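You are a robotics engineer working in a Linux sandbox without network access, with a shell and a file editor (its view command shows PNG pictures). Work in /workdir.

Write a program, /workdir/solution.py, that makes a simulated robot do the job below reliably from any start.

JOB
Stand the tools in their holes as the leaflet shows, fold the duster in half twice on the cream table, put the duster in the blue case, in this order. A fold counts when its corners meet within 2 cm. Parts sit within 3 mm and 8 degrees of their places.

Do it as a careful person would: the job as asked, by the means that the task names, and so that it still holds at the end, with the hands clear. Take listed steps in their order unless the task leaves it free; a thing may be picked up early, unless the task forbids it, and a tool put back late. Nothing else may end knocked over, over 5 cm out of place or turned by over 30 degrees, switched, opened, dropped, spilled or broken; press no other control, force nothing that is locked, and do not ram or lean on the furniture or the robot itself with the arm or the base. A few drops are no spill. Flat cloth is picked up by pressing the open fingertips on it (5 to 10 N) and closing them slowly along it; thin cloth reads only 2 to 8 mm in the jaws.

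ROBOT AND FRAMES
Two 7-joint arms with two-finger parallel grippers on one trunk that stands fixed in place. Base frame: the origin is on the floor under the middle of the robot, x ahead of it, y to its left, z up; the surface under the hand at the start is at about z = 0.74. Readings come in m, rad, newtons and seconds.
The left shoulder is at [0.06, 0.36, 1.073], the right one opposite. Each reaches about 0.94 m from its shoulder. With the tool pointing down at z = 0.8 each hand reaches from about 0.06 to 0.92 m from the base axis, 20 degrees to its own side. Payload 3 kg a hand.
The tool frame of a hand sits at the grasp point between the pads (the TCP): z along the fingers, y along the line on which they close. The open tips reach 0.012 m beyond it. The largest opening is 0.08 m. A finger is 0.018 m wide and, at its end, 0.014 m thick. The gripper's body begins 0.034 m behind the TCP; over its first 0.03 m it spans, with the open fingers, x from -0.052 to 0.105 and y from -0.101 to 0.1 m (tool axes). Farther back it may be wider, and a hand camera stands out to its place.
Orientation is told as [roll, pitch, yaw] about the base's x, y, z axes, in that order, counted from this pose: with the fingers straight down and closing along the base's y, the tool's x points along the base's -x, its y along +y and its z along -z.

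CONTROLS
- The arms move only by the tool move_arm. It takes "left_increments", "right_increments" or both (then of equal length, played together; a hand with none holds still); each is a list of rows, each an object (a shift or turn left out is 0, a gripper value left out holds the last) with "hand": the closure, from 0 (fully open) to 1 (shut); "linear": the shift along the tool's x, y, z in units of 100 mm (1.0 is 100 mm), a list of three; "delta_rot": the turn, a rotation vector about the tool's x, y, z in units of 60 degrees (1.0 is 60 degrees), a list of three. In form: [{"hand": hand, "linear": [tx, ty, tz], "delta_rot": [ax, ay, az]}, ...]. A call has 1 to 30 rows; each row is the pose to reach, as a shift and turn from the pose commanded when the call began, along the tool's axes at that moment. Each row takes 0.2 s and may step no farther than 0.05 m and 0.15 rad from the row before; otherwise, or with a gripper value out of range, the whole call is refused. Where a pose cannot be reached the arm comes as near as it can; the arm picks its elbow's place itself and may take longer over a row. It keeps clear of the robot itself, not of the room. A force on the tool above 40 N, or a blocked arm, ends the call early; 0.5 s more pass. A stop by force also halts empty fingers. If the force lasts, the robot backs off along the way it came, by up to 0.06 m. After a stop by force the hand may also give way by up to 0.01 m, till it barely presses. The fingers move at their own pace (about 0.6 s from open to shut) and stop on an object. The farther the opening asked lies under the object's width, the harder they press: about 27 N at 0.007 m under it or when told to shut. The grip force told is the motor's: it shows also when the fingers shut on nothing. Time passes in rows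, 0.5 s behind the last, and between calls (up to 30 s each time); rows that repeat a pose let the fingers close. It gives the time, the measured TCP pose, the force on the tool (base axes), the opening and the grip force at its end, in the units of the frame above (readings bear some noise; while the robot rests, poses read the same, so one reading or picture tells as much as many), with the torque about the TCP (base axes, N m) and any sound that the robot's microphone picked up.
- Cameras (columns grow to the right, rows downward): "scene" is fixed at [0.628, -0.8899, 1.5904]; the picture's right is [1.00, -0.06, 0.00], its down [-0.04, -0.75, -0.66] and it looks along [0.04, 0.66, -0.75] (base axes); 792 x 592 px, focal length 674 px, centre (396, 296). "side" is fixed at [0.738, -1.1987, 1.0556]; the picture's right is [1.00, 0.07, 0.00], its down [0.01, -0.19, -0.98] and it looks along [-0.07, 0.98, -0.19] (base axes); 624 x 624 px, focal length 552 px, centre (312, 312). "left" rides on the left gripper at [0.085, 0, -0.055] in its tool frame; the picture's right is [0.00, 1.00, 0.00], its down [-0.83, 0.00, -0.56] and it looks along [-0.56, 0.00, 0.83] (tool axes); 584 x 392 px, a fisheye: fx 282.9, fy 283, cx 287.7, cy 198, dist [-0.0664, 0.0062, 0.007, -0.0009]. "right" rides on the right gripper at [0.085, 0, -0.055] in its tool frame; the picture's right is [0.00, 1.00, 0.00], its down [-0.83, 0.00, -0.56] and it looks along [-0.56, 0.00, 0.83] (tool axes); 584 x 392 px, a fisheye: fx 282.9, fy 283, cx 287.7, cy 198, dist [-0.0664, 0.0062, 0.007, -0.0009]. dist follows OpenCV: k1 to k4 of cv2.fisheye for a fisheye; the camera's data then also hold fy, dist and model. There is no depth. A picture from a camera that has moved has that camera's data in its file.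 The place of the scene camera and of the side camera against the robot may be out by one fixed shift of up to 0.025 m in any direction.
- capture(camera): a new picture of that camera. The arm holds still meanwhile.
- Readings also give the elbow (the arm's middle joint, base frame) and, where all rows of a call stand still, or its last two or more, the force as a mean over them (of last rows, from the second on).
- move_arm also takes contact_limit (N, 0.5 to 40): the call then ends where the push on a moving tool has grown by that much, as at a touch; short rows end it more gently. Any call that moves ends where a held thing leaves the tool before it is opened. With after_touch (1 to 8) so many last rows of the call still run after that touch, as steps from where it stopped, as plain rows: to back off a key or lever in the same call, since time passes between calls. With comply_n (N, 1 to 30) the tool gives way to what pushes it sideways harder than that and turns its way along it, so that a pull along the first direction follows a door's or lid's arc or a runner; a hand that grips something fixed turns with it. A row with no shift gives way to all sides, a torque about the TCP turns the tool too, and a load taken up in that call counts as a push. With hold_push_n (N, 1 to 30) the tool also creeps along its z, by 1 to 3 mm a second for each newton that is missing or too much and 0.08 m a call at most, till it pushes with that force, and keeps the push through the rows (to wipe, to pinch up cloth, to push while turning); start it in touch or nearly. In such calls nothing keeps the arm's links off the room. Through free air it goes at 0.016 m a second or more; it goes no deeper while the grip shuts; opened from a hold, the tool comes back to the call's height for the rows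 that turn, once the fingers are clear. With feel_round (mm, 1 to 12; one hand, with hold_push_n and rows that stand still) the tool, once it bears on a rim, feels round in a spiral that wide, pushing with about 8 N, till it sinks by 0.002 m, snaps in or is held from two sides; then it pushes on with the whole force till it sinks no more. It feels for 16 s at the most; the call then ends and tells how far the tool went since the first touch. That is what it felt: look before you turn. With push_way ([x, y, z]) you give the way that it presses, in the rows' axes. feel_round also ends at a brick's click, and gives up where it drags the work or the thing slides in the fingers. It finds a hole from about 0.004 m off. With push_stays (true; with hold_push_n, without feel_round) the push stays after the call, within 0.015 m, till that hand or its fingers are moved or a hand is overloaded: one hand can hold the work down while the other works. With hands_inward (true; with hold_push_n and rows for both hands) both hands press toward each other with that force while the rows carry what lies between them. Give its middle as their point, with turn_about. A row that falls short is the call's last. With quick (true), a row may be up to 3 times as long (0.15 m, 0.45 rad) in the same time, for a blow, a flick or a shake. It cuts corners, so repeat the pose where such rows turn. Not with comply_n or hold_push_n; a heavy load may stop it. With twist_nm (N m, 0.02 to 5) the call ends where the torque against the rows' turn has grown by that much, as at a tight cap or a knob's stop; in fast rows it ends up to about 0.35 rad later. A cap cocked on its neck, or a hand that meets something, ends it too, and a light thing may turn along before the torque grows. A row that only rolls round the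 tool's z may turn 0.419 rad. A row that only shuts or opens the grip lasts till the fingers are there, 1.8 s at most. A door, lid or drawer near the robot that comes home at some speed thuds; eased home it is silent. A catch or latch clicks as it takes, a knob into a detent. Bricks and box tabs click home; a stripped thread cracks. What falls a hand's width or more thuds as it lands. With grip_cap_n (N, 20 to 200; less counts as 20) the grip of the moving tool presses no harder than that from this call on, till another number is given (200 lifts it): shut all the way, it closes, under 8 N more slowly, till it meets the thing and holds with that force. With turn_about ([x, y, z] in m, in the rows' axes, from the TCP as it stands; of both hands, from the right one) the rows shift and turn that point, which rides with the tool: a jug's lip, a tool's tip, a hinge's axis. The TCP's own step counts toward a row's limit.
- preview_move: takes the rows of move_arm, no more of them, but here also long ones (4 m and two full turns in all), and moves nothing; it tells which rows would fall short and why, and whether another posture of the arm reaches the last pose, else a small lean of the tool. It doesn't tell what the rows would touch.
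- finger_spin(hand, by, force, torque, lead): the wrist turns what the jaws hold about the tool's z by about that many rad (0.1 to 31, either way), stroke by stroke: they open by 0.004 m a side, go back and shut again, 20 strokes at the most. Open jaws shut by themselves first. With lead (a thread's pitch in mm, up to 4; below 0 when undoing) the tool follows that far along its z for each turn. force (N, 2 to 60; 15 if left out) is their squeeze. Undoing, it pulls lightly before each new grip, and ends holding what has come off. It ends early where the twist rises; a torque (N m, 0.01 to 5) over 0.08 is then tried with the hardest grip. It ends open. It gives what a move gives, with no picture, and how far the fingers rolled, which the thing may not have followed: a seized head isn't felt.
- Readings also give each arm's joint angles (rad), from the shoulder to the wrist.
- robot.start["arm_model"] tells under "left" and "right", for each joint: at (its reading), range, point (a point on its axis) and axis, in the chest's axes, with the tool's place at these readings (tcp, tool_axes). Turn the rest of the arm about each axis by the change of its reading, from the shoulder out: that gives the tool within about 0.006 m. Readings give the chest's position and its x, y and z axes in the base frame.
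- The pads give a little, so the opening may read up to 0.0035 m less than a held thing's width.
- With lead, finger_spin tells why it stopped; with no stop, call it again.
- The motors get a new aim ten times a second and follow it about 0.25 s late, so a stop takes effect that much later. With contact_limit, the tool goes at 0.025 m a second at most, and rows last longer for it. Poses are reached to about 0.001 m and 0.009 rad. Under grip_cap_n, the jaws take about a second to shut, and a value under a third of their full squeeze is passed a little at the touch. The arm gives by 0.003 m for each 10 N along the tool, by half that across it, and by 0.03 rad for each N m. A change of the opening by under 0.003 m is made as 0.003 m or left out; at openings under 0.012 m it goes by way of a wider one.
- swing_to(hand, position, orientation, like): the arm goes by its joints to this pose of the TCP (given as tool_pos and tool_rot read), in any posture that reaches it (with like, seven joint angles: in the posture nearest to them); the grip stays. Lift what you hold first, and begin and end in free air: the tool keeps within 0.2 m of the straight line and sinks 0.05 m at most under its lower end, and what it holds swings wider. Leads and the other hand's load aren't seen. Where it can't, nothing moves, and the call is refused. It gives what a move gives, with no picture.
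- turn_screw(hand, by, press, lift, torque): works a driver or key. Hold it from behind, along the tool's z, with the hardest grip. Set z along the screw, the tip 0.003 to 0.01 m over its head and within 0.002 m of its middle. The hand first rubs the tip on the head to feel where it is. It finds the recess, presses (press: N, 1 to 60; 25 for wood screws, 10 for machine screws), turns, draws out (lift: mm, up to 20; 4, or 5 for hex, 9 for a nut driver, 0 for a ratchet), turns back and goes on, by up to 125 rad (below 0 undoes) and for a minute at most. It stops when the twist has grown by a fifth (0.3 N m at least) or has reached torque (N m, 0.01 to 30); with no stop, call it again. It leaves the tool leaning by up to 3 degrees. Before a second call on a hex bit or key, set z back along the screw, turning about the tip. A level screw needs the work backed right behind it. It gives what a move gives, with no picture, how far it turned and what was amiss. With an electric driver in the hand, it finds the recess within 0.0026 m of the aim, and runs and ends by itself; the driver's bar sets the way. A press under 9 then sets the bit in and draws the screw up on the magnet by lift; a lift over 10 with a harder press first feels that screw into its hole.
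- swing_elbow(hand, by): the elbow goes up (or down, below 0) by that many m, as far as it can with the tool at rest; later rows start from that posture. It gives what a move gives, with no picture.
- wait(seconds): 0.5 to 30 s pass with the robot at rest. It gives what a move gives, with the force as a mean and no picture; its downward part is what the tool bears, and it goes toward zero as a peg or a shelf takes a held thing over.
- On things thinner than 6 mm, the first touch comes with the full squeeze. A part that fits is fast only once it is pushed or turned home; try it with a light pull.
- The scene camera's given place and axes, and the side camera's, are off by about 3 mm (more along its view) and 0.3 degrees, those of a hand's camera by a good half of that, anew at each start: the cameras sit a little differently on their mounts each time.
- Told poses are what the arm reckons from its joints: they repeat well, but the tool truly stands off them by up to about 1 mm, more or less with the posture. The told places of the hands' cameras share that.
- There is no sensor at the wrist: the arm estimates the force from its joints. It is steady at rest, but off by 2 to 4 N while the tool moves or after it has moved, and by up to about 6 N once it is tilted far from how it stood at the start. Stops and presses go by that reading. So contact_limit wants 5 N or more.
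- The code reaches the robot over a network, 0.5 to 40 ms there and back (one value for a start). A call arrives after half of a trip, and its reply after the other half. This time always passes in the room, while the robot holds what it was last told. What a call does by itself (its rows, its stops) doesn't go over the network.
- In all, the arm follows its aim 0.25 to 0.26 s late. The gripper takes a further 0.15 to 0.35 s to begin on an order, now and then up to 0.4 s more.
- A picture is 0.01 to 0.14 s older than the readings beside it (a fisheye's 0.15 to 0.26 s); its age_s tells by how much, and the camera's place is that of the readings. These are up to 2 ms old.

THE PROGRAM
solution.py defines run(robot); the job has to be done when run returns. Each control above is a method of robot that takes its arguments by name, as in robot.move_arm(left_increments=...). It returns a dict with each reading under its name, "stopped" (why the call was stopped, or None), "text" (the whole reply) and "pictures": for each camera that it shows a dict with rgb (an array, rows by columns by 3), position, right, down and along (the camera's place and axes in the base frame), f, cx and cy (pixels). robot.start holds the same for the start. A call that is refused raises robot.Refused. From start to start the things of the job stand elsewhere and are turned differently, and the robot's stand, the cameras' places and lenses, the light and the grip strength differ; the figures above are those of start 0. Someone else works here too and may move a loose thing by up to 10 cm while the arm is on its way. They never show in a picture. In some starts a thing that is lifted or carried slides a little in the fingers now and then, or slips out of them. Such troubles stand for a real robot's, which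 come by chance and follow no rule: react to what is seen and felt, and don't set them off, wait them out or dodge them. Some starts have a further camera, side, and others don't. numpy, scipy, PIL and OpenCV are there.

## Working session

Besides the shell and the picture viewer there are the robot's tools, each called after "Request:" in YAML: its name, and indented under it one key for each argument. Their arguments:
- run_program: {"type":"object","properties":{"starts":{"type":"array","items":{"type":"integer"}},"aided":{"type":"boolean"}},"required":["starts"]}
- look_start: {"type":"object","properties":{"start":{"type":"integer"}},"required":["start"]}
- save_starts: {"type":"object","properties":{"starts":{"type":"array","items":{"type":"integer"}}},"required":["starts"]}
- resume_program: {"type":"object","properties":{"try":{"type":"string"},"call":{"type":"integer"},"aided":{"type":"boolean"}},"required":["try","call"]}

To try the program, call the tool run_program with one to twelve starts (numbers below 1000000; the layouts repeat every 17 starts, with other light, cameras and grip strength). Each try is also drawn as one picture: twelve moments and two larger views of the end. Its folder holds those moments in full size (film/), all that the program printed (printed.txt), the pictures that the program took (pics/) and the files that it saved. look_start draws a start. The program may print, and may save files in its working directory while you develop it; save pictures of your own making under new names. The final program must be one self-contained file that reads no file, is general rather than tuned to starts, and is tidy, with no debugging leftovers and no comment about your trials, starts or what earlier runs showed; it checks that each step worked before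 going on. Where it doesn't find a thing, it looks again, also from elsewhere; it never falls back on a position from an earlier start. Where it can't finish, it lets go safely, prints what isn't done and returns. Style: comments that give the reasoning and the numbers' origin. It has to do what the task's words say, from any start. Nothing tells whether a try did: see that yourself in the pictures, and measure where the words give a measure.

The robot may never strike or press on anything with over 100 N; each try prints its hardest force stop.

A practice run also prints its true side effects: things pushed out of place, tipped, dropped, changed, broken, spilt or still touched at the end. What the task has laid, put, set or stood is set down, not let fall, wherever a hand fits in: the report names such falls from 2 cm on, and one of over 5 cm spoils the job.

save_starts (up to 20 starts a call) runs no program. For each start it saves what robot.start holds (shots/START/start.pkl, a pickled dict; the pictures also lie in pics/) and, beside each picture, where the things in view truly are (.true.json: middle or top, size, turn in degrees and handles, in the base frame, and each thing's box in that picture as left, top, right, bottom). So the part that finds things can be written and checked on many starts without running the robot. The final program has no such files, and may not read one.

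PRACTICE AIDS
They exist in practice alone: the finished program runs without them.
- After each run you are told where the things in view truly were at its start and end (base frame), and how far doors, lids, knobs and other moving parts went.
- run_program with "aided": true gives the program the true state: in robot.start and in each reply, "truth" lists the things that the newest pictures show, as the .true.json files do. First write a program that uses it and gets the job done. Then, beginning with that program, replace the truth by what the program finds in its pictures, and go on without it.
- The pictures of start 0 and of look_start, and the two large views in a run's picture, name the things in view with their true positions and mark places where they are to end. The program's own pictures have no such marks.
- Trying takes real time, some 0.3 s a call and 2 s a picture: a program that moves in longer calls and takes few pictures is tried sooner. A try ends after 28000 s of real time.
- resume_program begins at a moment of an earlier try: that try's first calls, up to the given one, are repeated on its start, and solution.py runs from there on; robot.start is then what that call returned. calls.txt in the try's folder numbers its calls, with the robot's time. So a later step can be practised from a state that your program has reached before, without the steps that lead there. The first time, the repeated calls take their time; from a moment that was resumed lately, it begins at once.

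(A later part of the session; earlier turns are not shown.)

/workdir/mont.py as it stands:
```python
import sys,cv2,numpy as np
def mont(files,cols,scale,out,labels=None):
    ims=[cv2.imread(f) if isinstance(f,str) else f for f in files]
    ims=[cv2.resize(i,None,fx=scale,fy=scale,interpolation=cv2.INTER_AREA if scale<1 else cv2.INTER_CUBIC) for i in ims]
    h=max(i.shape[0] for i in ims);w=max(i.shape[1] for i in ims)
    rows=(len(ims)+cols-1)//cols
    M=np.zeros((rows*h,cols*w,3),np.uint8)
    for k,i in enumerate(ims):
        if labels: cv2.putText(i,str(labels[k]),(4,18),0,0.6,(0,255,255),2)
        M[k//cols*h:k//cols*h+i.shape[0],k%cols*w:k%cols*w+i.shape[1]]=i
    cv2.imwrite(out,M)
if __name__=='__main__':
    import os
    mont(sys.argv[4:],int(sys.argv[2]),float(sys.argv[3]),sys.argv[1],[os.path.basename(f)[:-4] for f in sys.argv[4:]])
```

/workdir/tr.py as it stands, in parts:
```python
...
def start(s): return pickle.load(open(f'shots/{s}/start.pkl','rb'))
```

View /workdir/v/a.png

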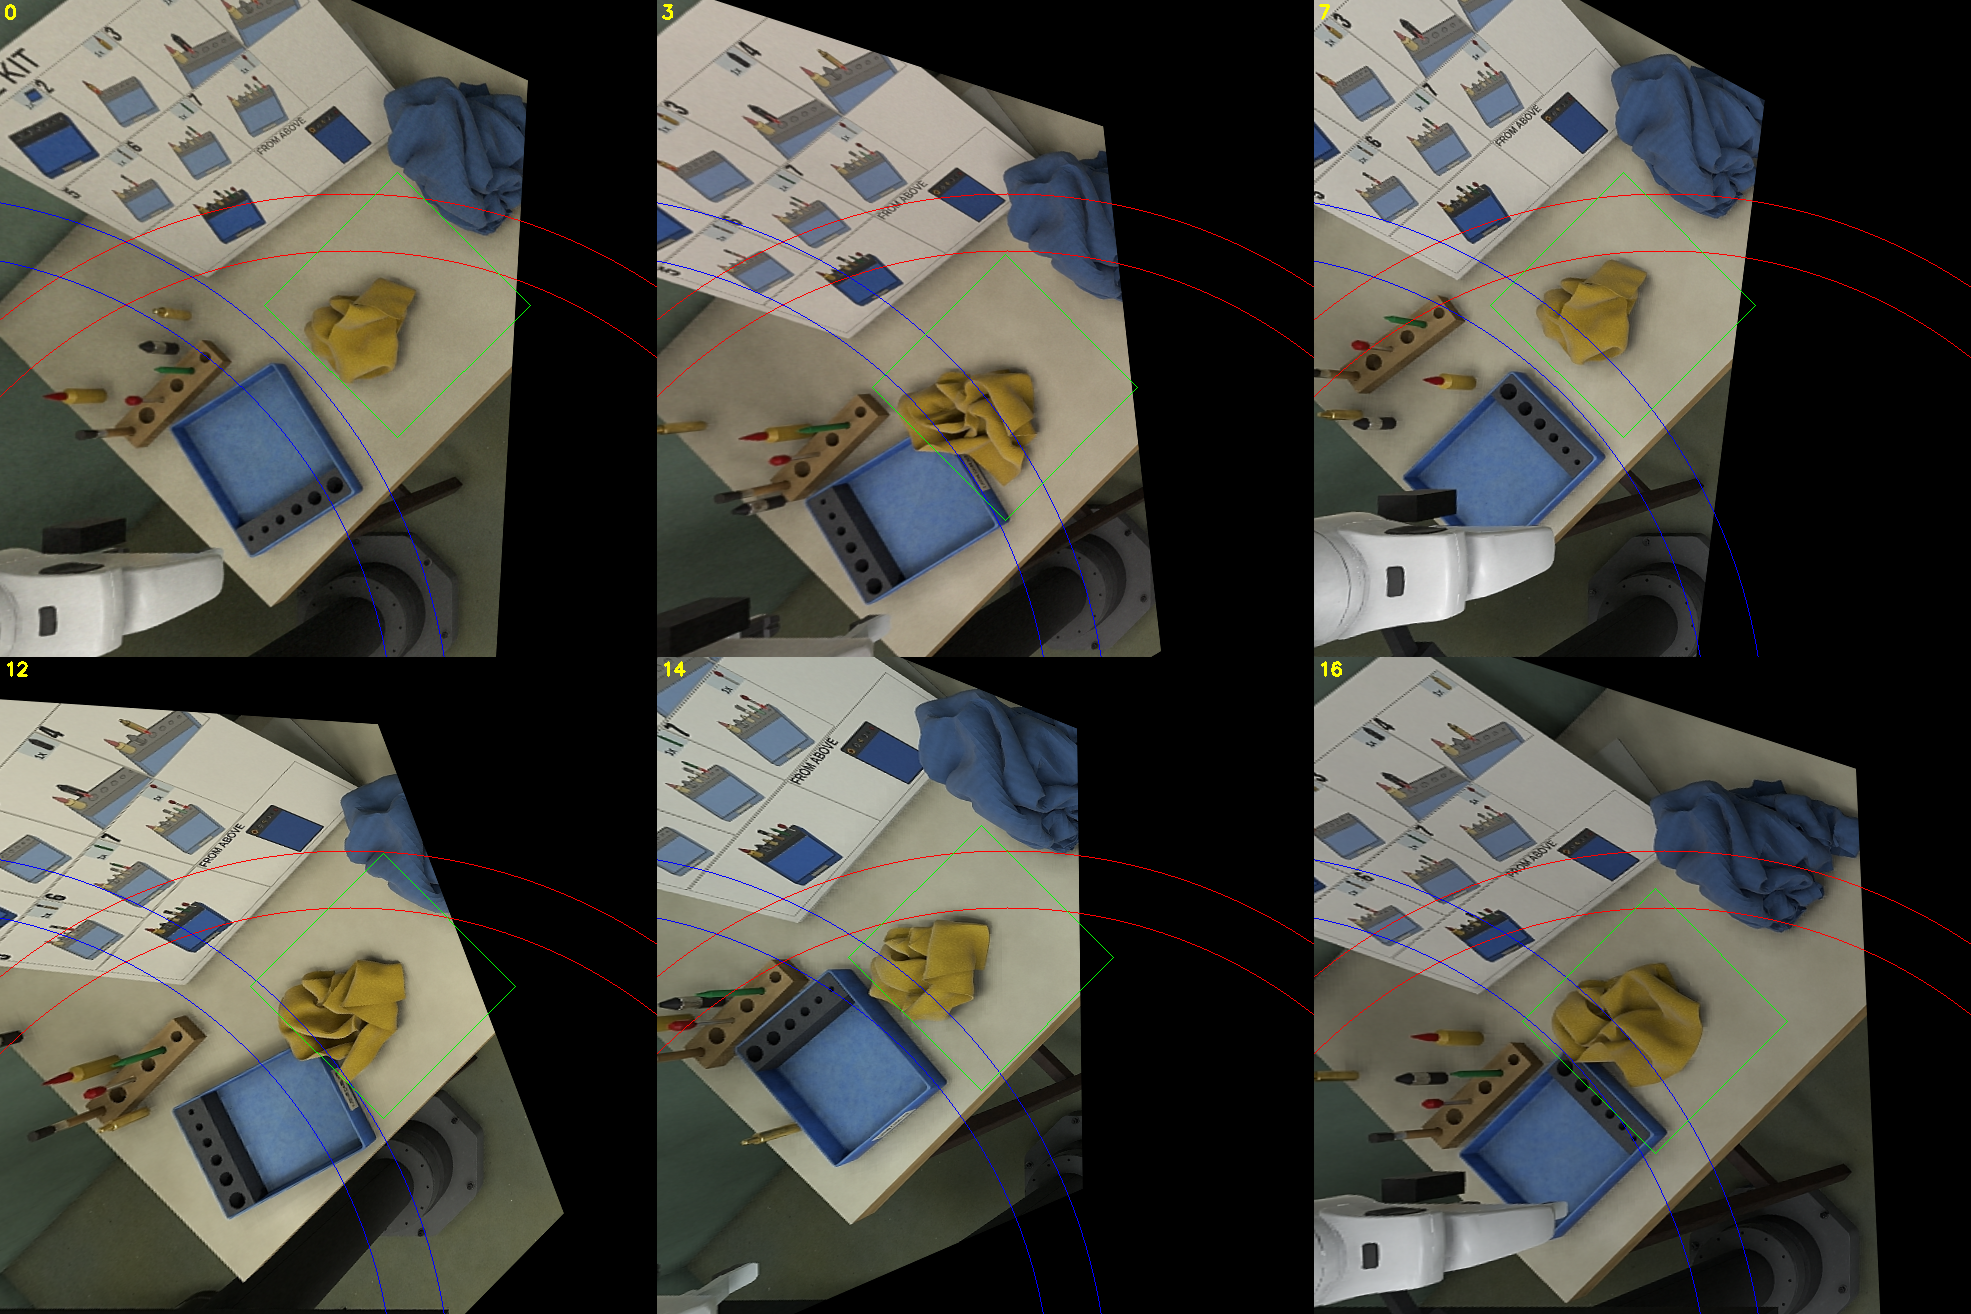

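```bash
cd /workdir; mkdir -p dev; cat > dev/base0.py <<'E'
import time, pickle
import numpy as np, cv2
from scipy.spatial.transform import Rotation as Rot
R0=np.diag([-1.,1,-1])
def rpy(r,p,y): return Rot.from_euler('xyz',[r,p,y]).as_matrix()@R0
def ori(yaw,pitch=0,roll=0): return rpy(np.radians(roll),np.radians(pitch),np.radians(yaw))
class Arm:
    def __init__(s,robot,side):
        s.r=robot;s.side=side;s.last=robot.start;s.take(robot.start);s.cp,s.cR=s.p.copy(),s.R.copy()
    def take(s,o):
        s.last=o;s.p=np.array(o[s.side+'_tool_pos']);s.R=rpy(*o[s.side+'_tool_rot']);s.w=o[s.side+'_width'];s.F=np.array(o[s.side+'_ft_force']);s.q=o[s.side+'_joint angles']
    def path(s,wps,step=0.045,astep=0.14,**kw):
        """wps: list of (p,R,hand[,nrows])"""
        rows=[];p,R=s.cp,s.cR
        for w in wps:
            p1=p if w[0] is None else np.array(w[0],float);R1=R if w[1] is None else w[1];h=w[2] if len(w)>2 else None
            rv=Rot.from_matrix(R.T@R1).as_rotvec()
            n=max(1,int(np.ceil(np.linalg.norm(p1-p)/step)),int(np.ceil(np.linalg.norm(rv)/astep)),w[3] if len(w)>3 else 1)
            for i in range(1,n+1): rows.append((p+(p1-p)*i/n,R@Rot.from_rotvec(rv*i/n).as_matrix(),h))
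            p,R=p1,R1
        while rows:
            part,rows=rows[:30],rows[30:]
            inc=[]
            for p,R,h in part:
                d={'linear':(s.cR.T@(p-s.cp)*10).tolist(),'delta_rot':(Rot.from_matrix(s.cR.T@R).as_rotvec()/np.radians(60)).tolist()}
                if h is not None: d['hand']=float(h)
                inc.append(d)
            t=time.time()
            o=s.r.move_arm(**{s.side+'_increments':inc},**kw);s.take(o)
            print(f"[{o['time']:.1f} real {time.time()-t:.1f}] {s.side} n={len(inc)} p={s.p} err={np.round((s.p-part[-1][0])*1000,1)} aerr={np.degrees(np.linalg.norm(Rot.from_matrix(s.R.T@part[-1][1]).as_rotvec())):.2f} w={s.w} F={s.F} stop={o['stopped']} pics={list(o.get('pictures',{}))}")
            if o['stopped'] or 'hold_push_n' in kw: s.cp,s.cR=s.p.copy(),s.R.copy();break
            s.cp,s.cR=part[-1][0],part[-1][1]
        return o
    def go(s,p=None,R=None,h=None,n=1,**kw): return s.path([(p,R,h,n)],**kw)
    def pic(s,cam=None):
        cam=cam or s.side;t=time.time();o=s.r.capture(camera=cam);print('pic',cam,round(time.time()-t,1),o.get('time'));s.o=o;return o['pictures'][cam]
def tru(o): return {t['name']:t for t in (o['truth']['things'] if isinstance(o['truth'],dict) else o['truth'])}
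E
cat > dev/e1.py <<'E'
def run(robot):
    print(type(robot.start['truth']), [m for m in dir(robot) if not m.startswith('_')])
    T=tru(robot.start)
    A=Arm(robot,'right');L=Arm(robot,'left')
    L.go([0.45,0.3,1.1])
    print(L.last['text'])
    A.go([0.62,-0.1,0.95],ori(0));A.pic()
    A.go([0.66,-0.07,0.87],ori(45));A.pic()
    A.go([0.63,-0.03,0.87],ori(45,-25));A.pic()
    A.go([0.72,-0.11,0.86],ori(45,-25));A.pic()
    A.go([0.47,-0.29,0.86],ori(32,0));A.pic();A.pic('scene')
    A.go([0.76,-0.39,0.95],ori(0,20));A.pic()
    print(tru(A.o)['duster'])
    c=np.array(T['duster']['own_corners'][0])
    A.go([c[0]-0.005,c[1]-0.015,0.85],ori(0),h=0.5);A.pic()
    A.go([c[0]-0.005,c[1]-0.015,0.77])
    A.go([c[0]-0.005,c[1]-0.015,0.745],contact_limit=6);print(A.last['text'])
    A.path([(None,None,h) for h in np.linspace(.5,1,8)]+[(None,None,1,3)],hold_push_n=7);print(A.last['text']);A.pic()
    A.go([0.7,-0.42,1.0]);A.pic('scene');A.pic('side')
    A.go([0.7,-0.42,1.25]);A.pic('scene');A.pic('side');print(tru(A.o)['duster']);A.pic()
E
cat dev/base0.py dev/e1.py > solution.py
```

```text
(no output)
```

Request:
run_program:
  starts: [0]
  aided: true

```text
start 0: the program ran to its end; ended at 27 s after 27 calls; force stops 0; side effects: none; picture: runs/002_start0/film.png
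truly, at the start (base frame, m): blue case middle [0.539, -0.242, 0.753], turned 122.0 degrees; oiler middle [0.638, 0.034, 0.778], turned -115.0 degrees; drill chuck middle [0.712, -0.083, 0.766], turned 164.0 degrees; brass arbor middle [0.765, -0.104, 0.767], turned 131.0 degrees; chip brush middle [0.583, -0.033, 0.787], turned -45.0 degrees; marking crayon middle [0.677, -0.127, 0.781], turned -45.0 degrees; tommy bar middle [0.631, -0.081, 0.778], turned -45.0 degrees; duster middle [0.742, -0.396, 0.761], its own corners [[0.752, -0.294, 0.741], [0.797, -0.377, 0.741], [0.753, -0.467, 0.789], [0.679, -0.347, 0.75]], 22% lying open; cream table top [0.993, -0.47, 0.74], turned -45.0 degrees; blue case inside top [0.558, -0.23, 0.744], turned 122.0 degrees; tool block middle [0.641, -0.091, 0.749], turned -45.0 degrees
truly, at the end (base frame, m): blue case middle [0.539, -0.242, 0.753], turned 122.0 degrees; oiler middle [0.638, 0.034, 0.778], turned -115.0 degrees; drill chuck middle [0.712, -0.083, 0.766], turned 164.0 degrees; brass arbor middle [0.765, -0.104, 0.767], turned 131.0 degrees; chip brush middle [0.583, -0.033, 0.787], turned -45.0 degrees; marking crayon middle [0.677, -0.127, 0.781], turned -45.0 degrees; tommy bar middle [0.631, -0.081, 0.778], turned -45.0 degrees; duster middle [0.743, -0.392, 0.758], its own corners [[0.748, -0.295, 0.741], [0.8, -0.376, 0.741], [0.757, -0.46, 0.79], [0.676, -0.343, 0.75]], 23% lying open; cream table top [0.993, -0.47, 0.74], turned -45.0 degrees; blue case inside top [0.558, -0.23, 0.744], turned 122.0 degrees
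-0.6, -0.9, 0.9]
left_ft_torque: [0.13, -0.13, 0.15]
left_width: 0.0799
left_grip_force: 0.0
left_joint angles: [0.257, -0.497, -0.093, 2.492, -0.049, 1.147, 0.195]
left_elbow: [-0.0139, 0.387, 1.3899]
right_tool_pos: [0.7483, -0.3088, 0.7569]
right_tool_rot: [-0.002, 0.0, 0.0]
right_ft_force: [0.9, -0.6, 1.7]
right_ft_torque: [-0.17, 0.07, -0.1]
right_width: 0.04
right_grip_force: 0.2
right_joint angles: [-0.113, 0.899, 0.215, 1.571, -0.264, 0.7, 0.225]
right_elbow: [0.358, -0.3759, 1.2058]
right joints allow a turn about the tool's z of: [2.443, -4.189]
chest position: [-0.0002, 0.0002, 1.0729]
chest axes: [[1.0, 0.0, 0.0001], [0.0, 1.0, -0.0001], [-0.0001, 0.0001, 1.0]]
stopped in row 1 (right hand): the force on the tool changed by as much as was asked; the commanded pose now lies on the row's line, as far along as the tool got
[23.2 real 5.0] right n=11 p=[ 0.7486 -0.3105  0.7557] err=[ 0.3 -1.7 -1.2] aerr=0.57 w=0.0 F=[ 1.2 -3.5  5.6] stop=None pics=[]
time: 23.2
left_tool_pos: [0.4493, 0.2997, 1.0994]
left_tool_rot: [0.0, 0.0, 0.0]
left_ft_force: [-0.7, -0.9, 1.0]
left_mean force: [-0.61, -0.86, 0.96]
left_ft_torque: [0.13, -0.15, 0.14]
left_width: 0.0799
left_grip_force: 0.2
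left_joint angles: [0.257, -0.497, -0.093, 2.492, -0.049, 1.147, 0.195]
left_elbow: [-0.0139, 0.387, 1.3899]
right_tool_pos: [0.7486, -0.3105, 0.7557]
right_tool_rot: [-0.001, -0.009, -0.004]
right_ft_force: [1.2, -3.5, 5.6]
right_mean force: [0.44, -2.86, 5.9]
right_ft_torque: [-0.18, 0.11, -0.13]
right_width: 0.0
right_grip_force: 17.9
right_joint angles: [-0.112, 0.899, 0.211, 1.578, -0.265, 0.684, 0.229]
right_elbow: [0.3578, -0.3759, 1.207]
right joints allow a turn about the tool's z of: [2.443, -4.189]
chest position: [-0.0003, 0.0001, 1.0729]
chest axes: [[1.0, 0.0, 0.0002], [0.0, 1.0, 0.0], [-0.0002, 0.0, 1.0]]
pic right 0.8 None
[25.1 real 1.7] right n=7 p=[ 0.7013 -0.4188  0.9957] err=[ 1.3  1.2 -4.3] aerr=0.59 w=0.0 F=[ 0.9  0.6 -0.4] stop=None pics=[]
pic scene 0.9 None
pic side 0.5 None
[26.9 real 0.8] right n=6 p=[ 0.7031 -0.4189  1.2466] err=[ 3.1  1.1 -3.4] aerr=0.47 w=0.0 F=[0.9 0.4 0.1] stop=None pics=[]
pic scene 0.7 None
pic side 0.6 None
{'name': 'duster', 'centre': [0.743, -0.392, 0.758], 'corners': [[0.664, -0.353, 0.742], [0.679, -0.434, 0.752], [0.805, -0.469, 0.741], [0.748, -0.295, 0.741]], 'top_z': 0.811, 'own_corners': [[0.748, -0.295, 0.741], [0.8, -0.376, 0.741], [0.757, -0.46, 0.79], [0.676, -0.343, 0.75]], 'lies_open': 0.23}
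pic right 0.7 None
```

```bash
cd /workdir; ls -R runs/002_start0 | head -90; cat runs/002_start0/calls.txt; grep '^\[' runs/002_start0/printed.txt; head -3 runs/002_start0/printed.txt; python3 mont.py v/a.png 3 1.1 runs/002_start0/pics/0*right.png
```

```text
runs/002_start0:
calls.txt
film
film.png
pics
printed.txt
solution.py

runs/002_start0/film:
00_0s.png
01_5s.png
02_5s.png
03_11s.png
04_14s.png
05_20s.png
06_20s.png
07_25s.png
08_25s.png
09_27s.png
10_27s.png
11_27s.png

runs/002_start0/pics:
000_left.json
000_left.png
000_right.json
000_right.png
000_scene.json
000_scene.png
000_side.json
000_side.png
004_right.json
004_right.png
006_right.json
006_right.png
008_right.json
008_right.png
011_right.json
011_right.png
013_right.json
013_right.png
014_scene.json
014_scene.png
016_right.json
016_right.png
018_right.json
018_right.png
023_right.json
023_right.png
026_scene.json
026_scene.png
027_side.json
027_side.png
029_scene.json
029_scene.png
030_side.json
030_side.png
031_right.json
031_right.png
1 2.5 s move_arm
2 5.4 s move_arm
3 5.5 s capture
4 8.0 s move_arm
5 8.0 s capture
6 9.3 s move_arm
7 9.3 s capture
8 11.2 s move_arm
9 11.3 s capture
10 14.0 s move_arm
11 14.0 s capture
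12 14.0 s capture
13 16.2 s move_arm
14 16.3 s capture
15 17.6 s move_arm
16 17.6 s capture
17 18.5 s move_arm
18 20.1 s move_arm
19 23.2 s move_arm
20 23.2 s capture
21 25.1 s move_arm
22 25.2 s capture
23 25.2 s capture
24 26.9 s move_arm
25 27.0 s capture
26 27.0 s capture
27 27.1 s capture
[2.5 real 1.0] left n=9 p=[0.4492 0.2997 1.0994] err=[-0.8 -0.3 -0.6] aerr=0.16 w=0.0799 F=[ 0.5 -1.   0.6] stop=None pics=[]
[5.4 real 1.1] right n=8 p=[ 0.62   -0.1012  0.9506] err=[ 0.  -1.2  0.6] aerr=0.00 w=0.0799 F=[ 1.  -0.6 -0.6] stop=None pics=[]
[8.0 real 1.0] right n=6 p=[ 0.6601 -0.0698  0.871 ] err=[0.1 0.2 1. ] aerr=0.36 w=0.0799 F=[-0.3  0.2 -0.8] stop=None pics=[]
[9.3 real 0.6] right n=4 p=[ 0.6303 -0.0302  0.8701] err=[ 0.3 -0.2  0.1] aerr=0.14 w=0.0799 F=[1.3 0.7 0.7] stop=None pics=[]
[11.2 real 0.8] right n=3 p=[ 0.7202 -0.109   0.8606] err=[0.2 1.  0.6] aerr=0.28 w=0.0799 F=[ 2.7  0.6 -1.2] stop=None pics=[]
[14.0 real 1.0] right n=7 p=[ 0.4706 -0.29    0.86  ] err=[0.6 0.  0. ] aerr=0.36 w=0.0799 F=[ 1.2  1.3 -0.2] stop=None pics=[]
[16.2 real 0.9] right n=8 p=[ 0.7603 -0.3903  0.9503] err=[ 0.3 -0.3  0.3] aerr=0.35 w=0.0799 F=[ 0.3 -0.3  0.1] stop=None pics=[]
[17.6 real 0.6] right n=3 p=[ 0.7471 -0.3086  0.8502] err=[0.1 0.4 0.2] aerr=0.11 w=0.04 F=[ 0.5 -0.8 -0.5] stop=None pics=[]
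[18.5 real 0.9] right n=2 p=[ 0.7482 -0.309   0.771 ] err=[1.2 0.  1. ] aerr=0.11 w=0.04 F=[ 0.4 -1.   0.6] stop=None pics=[]
[20.1 real 2.3] right n=1 p=[ 0.7483 -0.3088  0.7569] err=[ 1.3  0.2 11.9] aerr=0.11 w=0.04 F=[ 0.9 -0.6  1.7] stop=stopped in row 1 (right hand): the force on the tool changed by as much as was asked; the commanded pose now lies on the row's line, as far along as the tool got pics=[]
[23.2 real 5.0] right n=11 p=[ 0.7486 -0.3105  0.7557] err=[ 0.3 -1.7 -1.2] aerr=0.57 w=0.0 F=[ 1.2 -3.5  5.6] stop=None pics=[]
[25.1 real 1.7] right n=7 p=[ 0.7013 -0.4188  0.9957] err=[ 1.3  1.2 -4.3] aerr=0.59 w=0.0 F=[ 0.9  0.6 -0.4] stop=None pics=[]
[26.9 real 0.8] right n=6 p=[ 0.7031 -0.4189  1.2466] err=[ 3.1  1.1 -3.4] aerr=0.47 w=0.0 F=[0.9 0.4 0.1] stop=None pics=[]
<class 'list'> ['Refused', 'start']
[2.5 real 1.0] left n=9 p=[0.4492 0.2997 1.0994] err=[-0.8 -0.3 -0.6] aerr=0.16 w=0.0799 F=[ 0.5 -1.   0.6] stop=None pics=[]
time: 2.5
```

View /workdir/v/a.png

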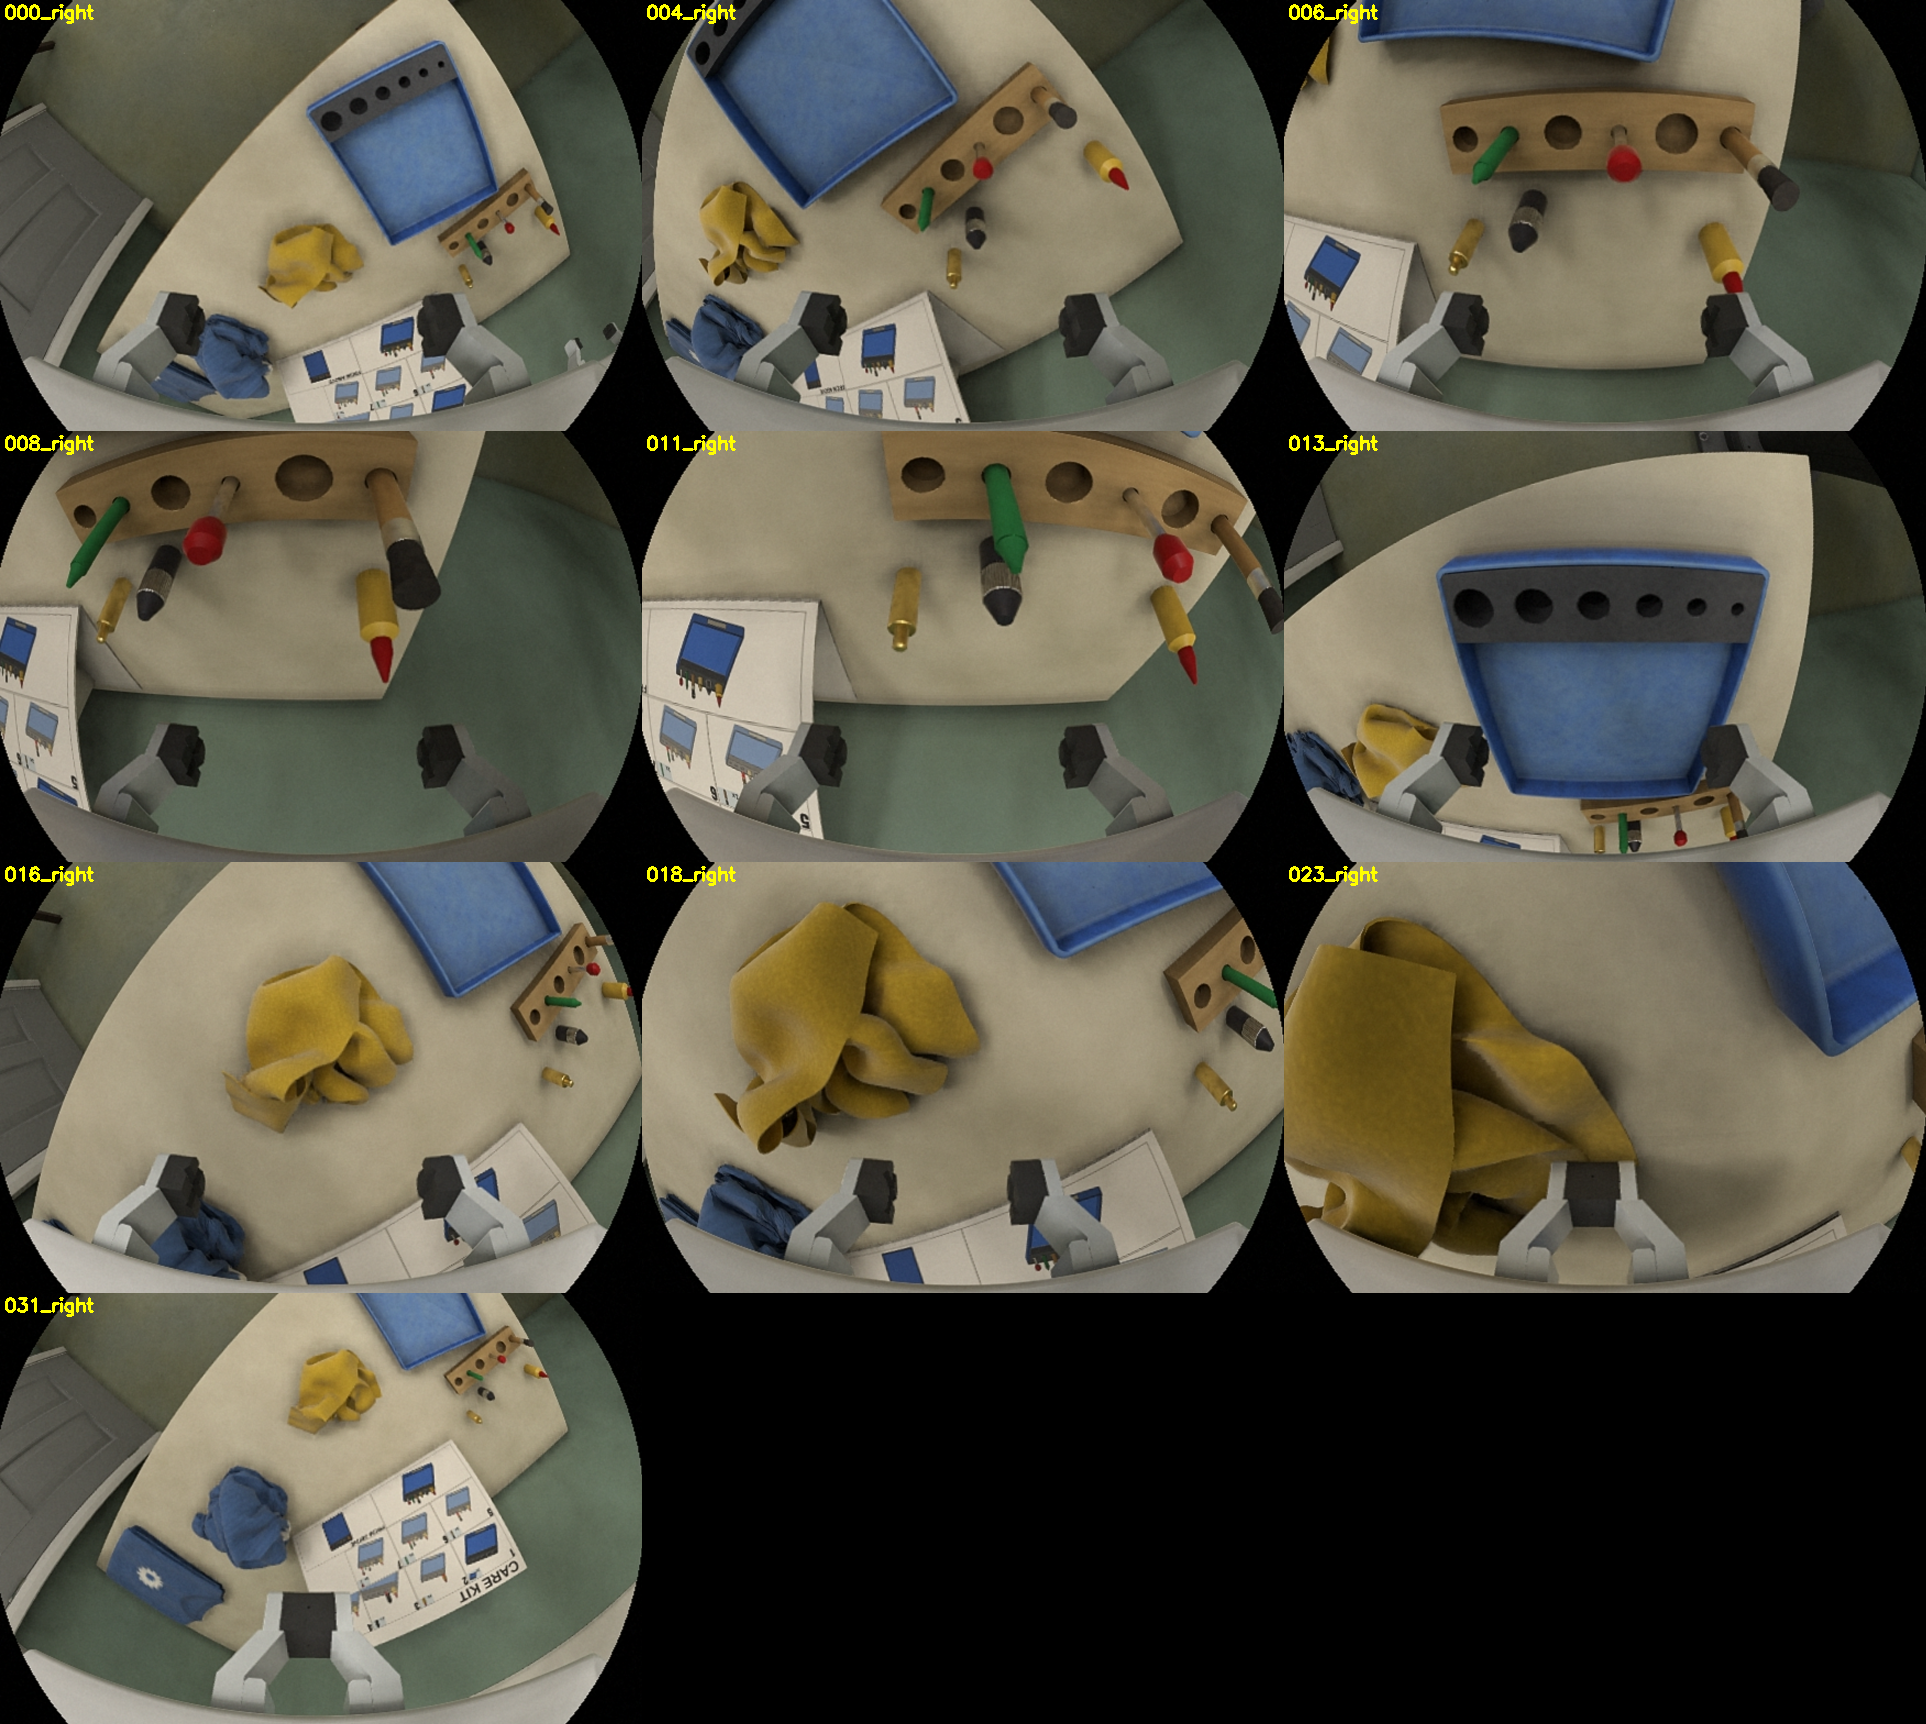

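```bash
cd /workdir; cat > dev/e1.py <<'E'
def run(robot):
    T=tru(robot.start)
    A=Arm(robot,'right');L=Arm(robot,'left')
    L.go([0.45,0.3,1.1])
    c=np.array(T['duster']['own_corners'][2])
    A.go([0.745,-0.45,0.9],ori(0),h=0.2);A.pic()
    A.go([0.745,-0.45,0.77]);A.pic()
    A.path([(None,None,h) for h in np.linspace(.2,1,5)]+[(None,None,1,3)]);A.pic()
    A.go([0.7,-0.42,0.9]);A.pic('scene');A.pic('side');print(tru(A.o)['duster'])
    A.go([0.7,-0.42,1.2]);robot.wait(seconds=2);A.pic('scene');A.pic('side');print(tru(A.o)['duster']);A.pic()
    A.go([0.7,-0.42,1.2],ori(-90));robot.wait(seconds=1);A.pic('scene');A.pic('side');print(tru(A.o)['duster']);A.pic()
    A.go([0.83,-0.55,1.05]);A.go([0.62,-0.40,0.80],step=0.02);A.pic('scene');A.pic('side');print(tru(A.o)['duster']);A.pic()
    A.go(h=0.3);A.go([0.72,-0.42,1.0],ori(0,20));A.pic('scene');A.pic();print(tru(A.o)['duster'])
E
cat dev/base0.py dev/e1.py > solution.py
```

```text
(no output)
```

Request:
run_program:
  starts: [0]
  aided: true

```text
start 0: the program ran to its end; ended at 32 s after 29 calls; force stops 0; side effects: none; picture: runs/003_start0/film.png
truly, at the start (base frame, m): blue case middle [0.539, -0.242, 0.753], turned 122.0 degrees; oiler middle [0.638, 0.034, 0.778], turned -115.0 degrees; drill chuck middle [0.712, -0.083, 0.766], turned 164.0 degrees; brass arbor middle [0.765, -0.104, 0.767], turned 131.0 degrees; chip brush middle [0.583, -0.033, 0.787], turned -45.0 degrees; marking crayon middle [0.677, -0.127, 0.781], turned -45.0 degrees; tommy bar middle [0.631, -0.081, 0.778], turned -45.0 degrees; duster middle [0.742, -0.396, 0.761], its own corners [[0.752, -0.294, 0.741], [0.797, -0.377, 0.741], [0.753, -0.467, 0.789], [0.679, -0.347, 0.75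]], 22% lying open; cream table top [0.993, -0.47, 0.74], turned -45.0 degrees; blue case inside top [0.558, -0.23, 0.744], turned 122.0 degrees; tool block middle [0.641, -0.091, 0.749], turned -45.0 degrees
truly, at the end (base frame, m): blue case middle [0.539, -0.242, 0.753], turned 122.0 degrees; oiler middle [0.638, 0.034, 0.778], turned -115.0 degrees; drill chuck middle [0.712, -0.083, 0.766], turned 164.0 degrees; brass arbor middle [0.765, -0.104, 0.767], turned 131.0 degrees; chip brush middle [0.583, -0.033, 0.787], turned -45.0 degrees; marking crayon middle [0.677, -0.127, 0.781], turned -45.0 degrees; tommy bar middle [0.631, -0.081, 0.778], turned -45.0 degrees; duster middle [0.638, -0.415, 0.757], its own corners [[0.724, -0.446, 0.741], [0.731, -0.503, 0.743], [0.581, -0.39, 0.775], [0.7, -0.363, 0.754]], 28% lying open; cream table top [0.993, -0.47, 0.74], turned -45.0 degrees; blue case inside top [0.558, -0.23, 0.744], turned 122.0 degrees; leaflet middle [1.028, -0.249, 0.873], turned -53.0 degrees; blue work t-shirt middle [1.004, -0.569, 0.784], its own corners (two of the hem, then the upper outer ends) [[0.944, -0.64, 0.743], [0.999, -0.549, 0.742], [1.034, -0.714, 0.752], [0.914, -0.575, 0.741]], the middle of its top edge [1.103, -0.515, 0.745], 12% lying open; tool block middle [0.641, -0.091, 0.749], turned -45.0 degrees
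ntre': [0.697, -0.408, 0.829], 'corners': [[0.637, -0.356, 0.741], [0.607, -0.439, 0.792], [0.74, -0.46, 0.832], [0.777, -0.382, 0.741]], 'top_z': 0.919, 'own_corners': [[0.637, -0.356, 0.741], [0.777, -0.382, 0.741], [0.704, -0.421, 0.891], [0.675, -0.359, 0.8]], 'lies_open': 0.16}
[13.6 real 3.0] right n=7 p=[ 0.6995 -0.42    1.1998] err=[-0.5  0.  -0.2] aerr=0.11 w=0.0027 F=[ 1.3  0.2 -0.4] stop=None pics=[]
pic scene 1.1 None
pic side 0.7 None
{'name': 'duster', 'centre': [0.688, -0.417, 1.119], 'corners': [[0.634, -0.342, 1.056], [0.624, -0.453, 1.094], [0.75, -0.456, 1.096], [0.767, -0.409, 1.17]], 'top_z': 1.218, 'own_corners': [[0.659, -0.434, 0.996], [0.702, -0.428, 0.965], [0.704, -0.42, 1.19], [0.67, -0.373, 1.093]], 'lies_open': 0.12}
pic right 0.7 None
[19.2 real 5.0] right n=12 p=[ 0.6997 -0.4202  1.1998] err=[-0.3 -0.2 -0.2] aerr=0.34 w=0.0024 F=[ 1.2  1.  -1.4] stop=None pics=[]
pic scene 0.8 None
pic side 0.6 None
{'name': 'duster', 'centre': [0.7, -0.415, 1.112], 'corners': [[0.651, -0.357, 1.075], [0.655, -0.469, 1.067], [0.731, -0.47, 1.195], [0.767, -0.383, 1.028]], 'top_z': 1.218, 'own_corners': [[0.682, -0.382, 0.979], [0.676, -0.432, 0.96], [0.7, -0.423, 1.191], [0.75, -0.398, 1.091]], 'lies_open': 0.13}
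pic right 0.8 None
[22.7 real 3.3] right n=6 p=[ 0.8197 -0.5404  1.0601] err=[-10.3   9.6  10.1] aerr=0.21 w=0.0024 F=[ 1.4 -0.1  0.5] stop=None pics=[]
[27.0 real 8.0] right n=18 p=[ 0.6109 -0.3906  0.8103] err=[-9.1  9.4 10.3] aerr=0.21 w=0.0024 F=[0.7 0.4 0.3] stop=None pics=[]
pic scene 0.9 None
pic side 0.6 None
{'name': 'duster', 'centre': [0.646, -0.415, 0.768], 'corners': [[0.591, -0.365, 0.789], [0.579, -0.462, 0.784], [0.731, -0.503, 0.743], [0.73, -0.389, 0.741]], 'top_z': 0.828, 'own_corners': [[0.724, -0.446, 0.741], [0.731, -0.503, 0.743], [0.611, -0.394, 0.801], [0.705, -0.37, 0.75]], 'lies_open': 0.25}
pic right 0.8 None
[28.6 real 2.7] right n=1 p=[ 0.6105 -0.3907  0.8103] err=[-9.5  9.3 10.3] aerr=0.16 w=0.0564 F=[0.8 1.1 0.2] stop=None pics=[]
[31.6 real 1.8] right n=12 p=[ 0.7092 -0.4111  1.0103] err=[-10.8   8.9  10.3] aerr=0.22 w=0.0564 F=[ 1.6 -2.1 -0.8] stop=None pics=[]
pic scene 0.8 None
pic right 0.6 None
{'name': 'duster', 'centre': [0.638, -0.415, 0.757], 'corners': [[0.585, -0.355, 0.752], [0.549, -0.466, 0.751], [0.731, -0.503, 0.743], [0.751, -0.42, 0.752]], 'top_z': 0.796, 'own_corners': [[0.724, -0.446, 0.741], [0.731, -0.503, 0.743], [0.581, -0.39, 0.775], [0.7, -0.363, 0.754]], 'lies_open': 0.28}
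```

```bash
cd /workdir; d=$(ls -d runs/* | tail -1); grep -v '^pic' $d/printed.txt;  python3 mont.py v/a.png 5 0.6 $(ls $d/pics/*.png | tail -n +5)
```

```text
[3.1 real 1.2] left n=9 p=[0.4508 0.299  1.0991] err=[ 0.8 -1.  -0.9] aerr=0.00 w=0.0799 F=[ 0.5 -0.7  0.4] stop=None pics=[]
[5.3 real 0.9] right n=8 p=[ 0.7445 -0.4501  0.9004] err=[-0.5 -0.1  0.4] aerr=0.17 w=0.064 F=[ 0.  -0.3  1.6] stop=None pics=[]
[6.6 real 1.4] right n=3 p=[ 0.7455 -0.4499  0.77  ] err=[0.5 0.1 0. ] aerr=0.00 w=0.064 F=[ 0.8 -0.1  0. ] stop=None pics=[]
[10.1 real 4.9] right n=8 p=[ 0.7453 -0.4497  0.7703] err=[0.3 0.3 0.3] aerr=0.11 w=0.0027 F=[ 1.  -0.1 -0.1] stop=None pics=[]
[11.6 real 2.6] right n=4 p=[ 0.6999 -0.4202  0.9001] err=[-0.1 -0.2  0.1] aerr=0.11 w=0.0027 F=[ 1.4  0.7 -1.2] stop=None pics=[]
{'name': 'duster', 'centre': [0.697, -0.408, 0.829], 'corners': [[0.637, -0.356, 0.741], [0.607, -0.439, 0.792], [0.74, -0.46, 0.832], [0.777, -0.382, 0.741]], 'top_z': 0.919, 'own_corners': [[0.637, -0.356, 0.741], [0.777, -0.382, 0.741], [0.704, -0.421, 0.891], [0.675, -0.359, 0.8]], 'lies_open': 0.16}
[13.6 real 3.0] right n=7 p=[ 0.6995 -0.42    1.1998] err=[-0.5  0.  -0.2] aerr=0.11 w=0.0027 F=[ 1.3  0.2 -0.4] stop=None pics=[]
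{'name': 'duster', 'centre': [0.688, -0.417, 1.119], 'corners': [[0.634, -0.342, 1.056], [0.624, -0.453, 1.094], [0.75, -0.456, 1.096], [0.767, -0.409, 1.17]], 'top_z': 1.218, 'own_corners': [[0.659, -0.434, 0.996], [0.702, -0.428, 0.965], [0.704, -0.42, 1.19], [0.67, -0.373, 1.093]], 'lies_open': 0.12}
[19.2 real 5.0] right n=12 p=[ 0.6997 -0.4202  1.1998] err=[-0.3 -0.2 -0.2] aerr=0.34 w=0.0024 F=[ 1.2  1.  -1.4] stop=None pics=[]
{'name': 'duster', 'centre': [0.7, -0.415, 1.112], 'corners': [[0.651, -0.357, 1.075], [0.655, -0.469, 1.067], [0.731, -0.47, 1.195], [0.767, -0.383, 1.028]], 'top_z': 1.218, 'own_corners': [[0.682, -0.382, 0.979], [0.676, -0.432, 0.96], [0.7, -0.423, 1.191], [0.75, -0.398, 1.091]], 'lies_open': 0.13}
[22.7 real 3.3] right n=6 p=[ 0.8197 -0.5404  1.0601] err=[-10.3   9.6  10.1] aerr=0.21 w=0.0024 F=[ 1.4 -0.1  0.5] stop=None pics=[]
[27.0 real 8.0] right n=18 p=[ 0.6109 -0.3906  0.8103] err=[-9.1  9.4 10.3] aerr=0.21 w=0.0024 F=[0.7 0.4 0.3] stop=None pics=[]
{'name': 'duster', 'centre': [0.646, -0.415, 0.768], 'corners': [[0.591, -0.365, 0.789], [0.579, -0.462, 0.784], [0.731, -0.503, 0.743], [0.73, -0.389, 0.741]], 'top_z': 0.828, 'own_corners': [[0.724, -0.446, 0.741], [0.731, -0.503, 0.743], [0.611, -0.394, 0.801], [0.705, -0.37, 0.75]], 'lies_open': 0.25}
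[28.6 real 2.7] right n=1 p=[ 0.6105 -0.3907  0.8103] err=[-9.5  9.3 10.3] aerr=0.16 w=0.0564 F=[0.8 1.1 0.2] stop=None pics=[]
[31.6 real 1.8] right n=12 p=[ 0.7092 -0.4111  1.0103] err=[-10.8   8.9  10.3] aerr=0.22 w=0.0564 F=[ 1.6 -2.1 -0.8] stop=None pics=[]
{'name': 'duster', 'centre': [0.638, -0.415, 0.757], 'corners': [[0.585, -0.355, 0.752], [0.549, -0.466, 0.751], [0.731, -0.503, 0.743], [0.751, -0.42, 0.752]], 'top_z': 0.796, 'own_corners': [[0.724, -0.446, 0.741], [0.731, -0.503, 0.743], [0.581, -0.39, 0.775], [0.7, -0.363, 0.754]], 'lies_open': 0.28}
```

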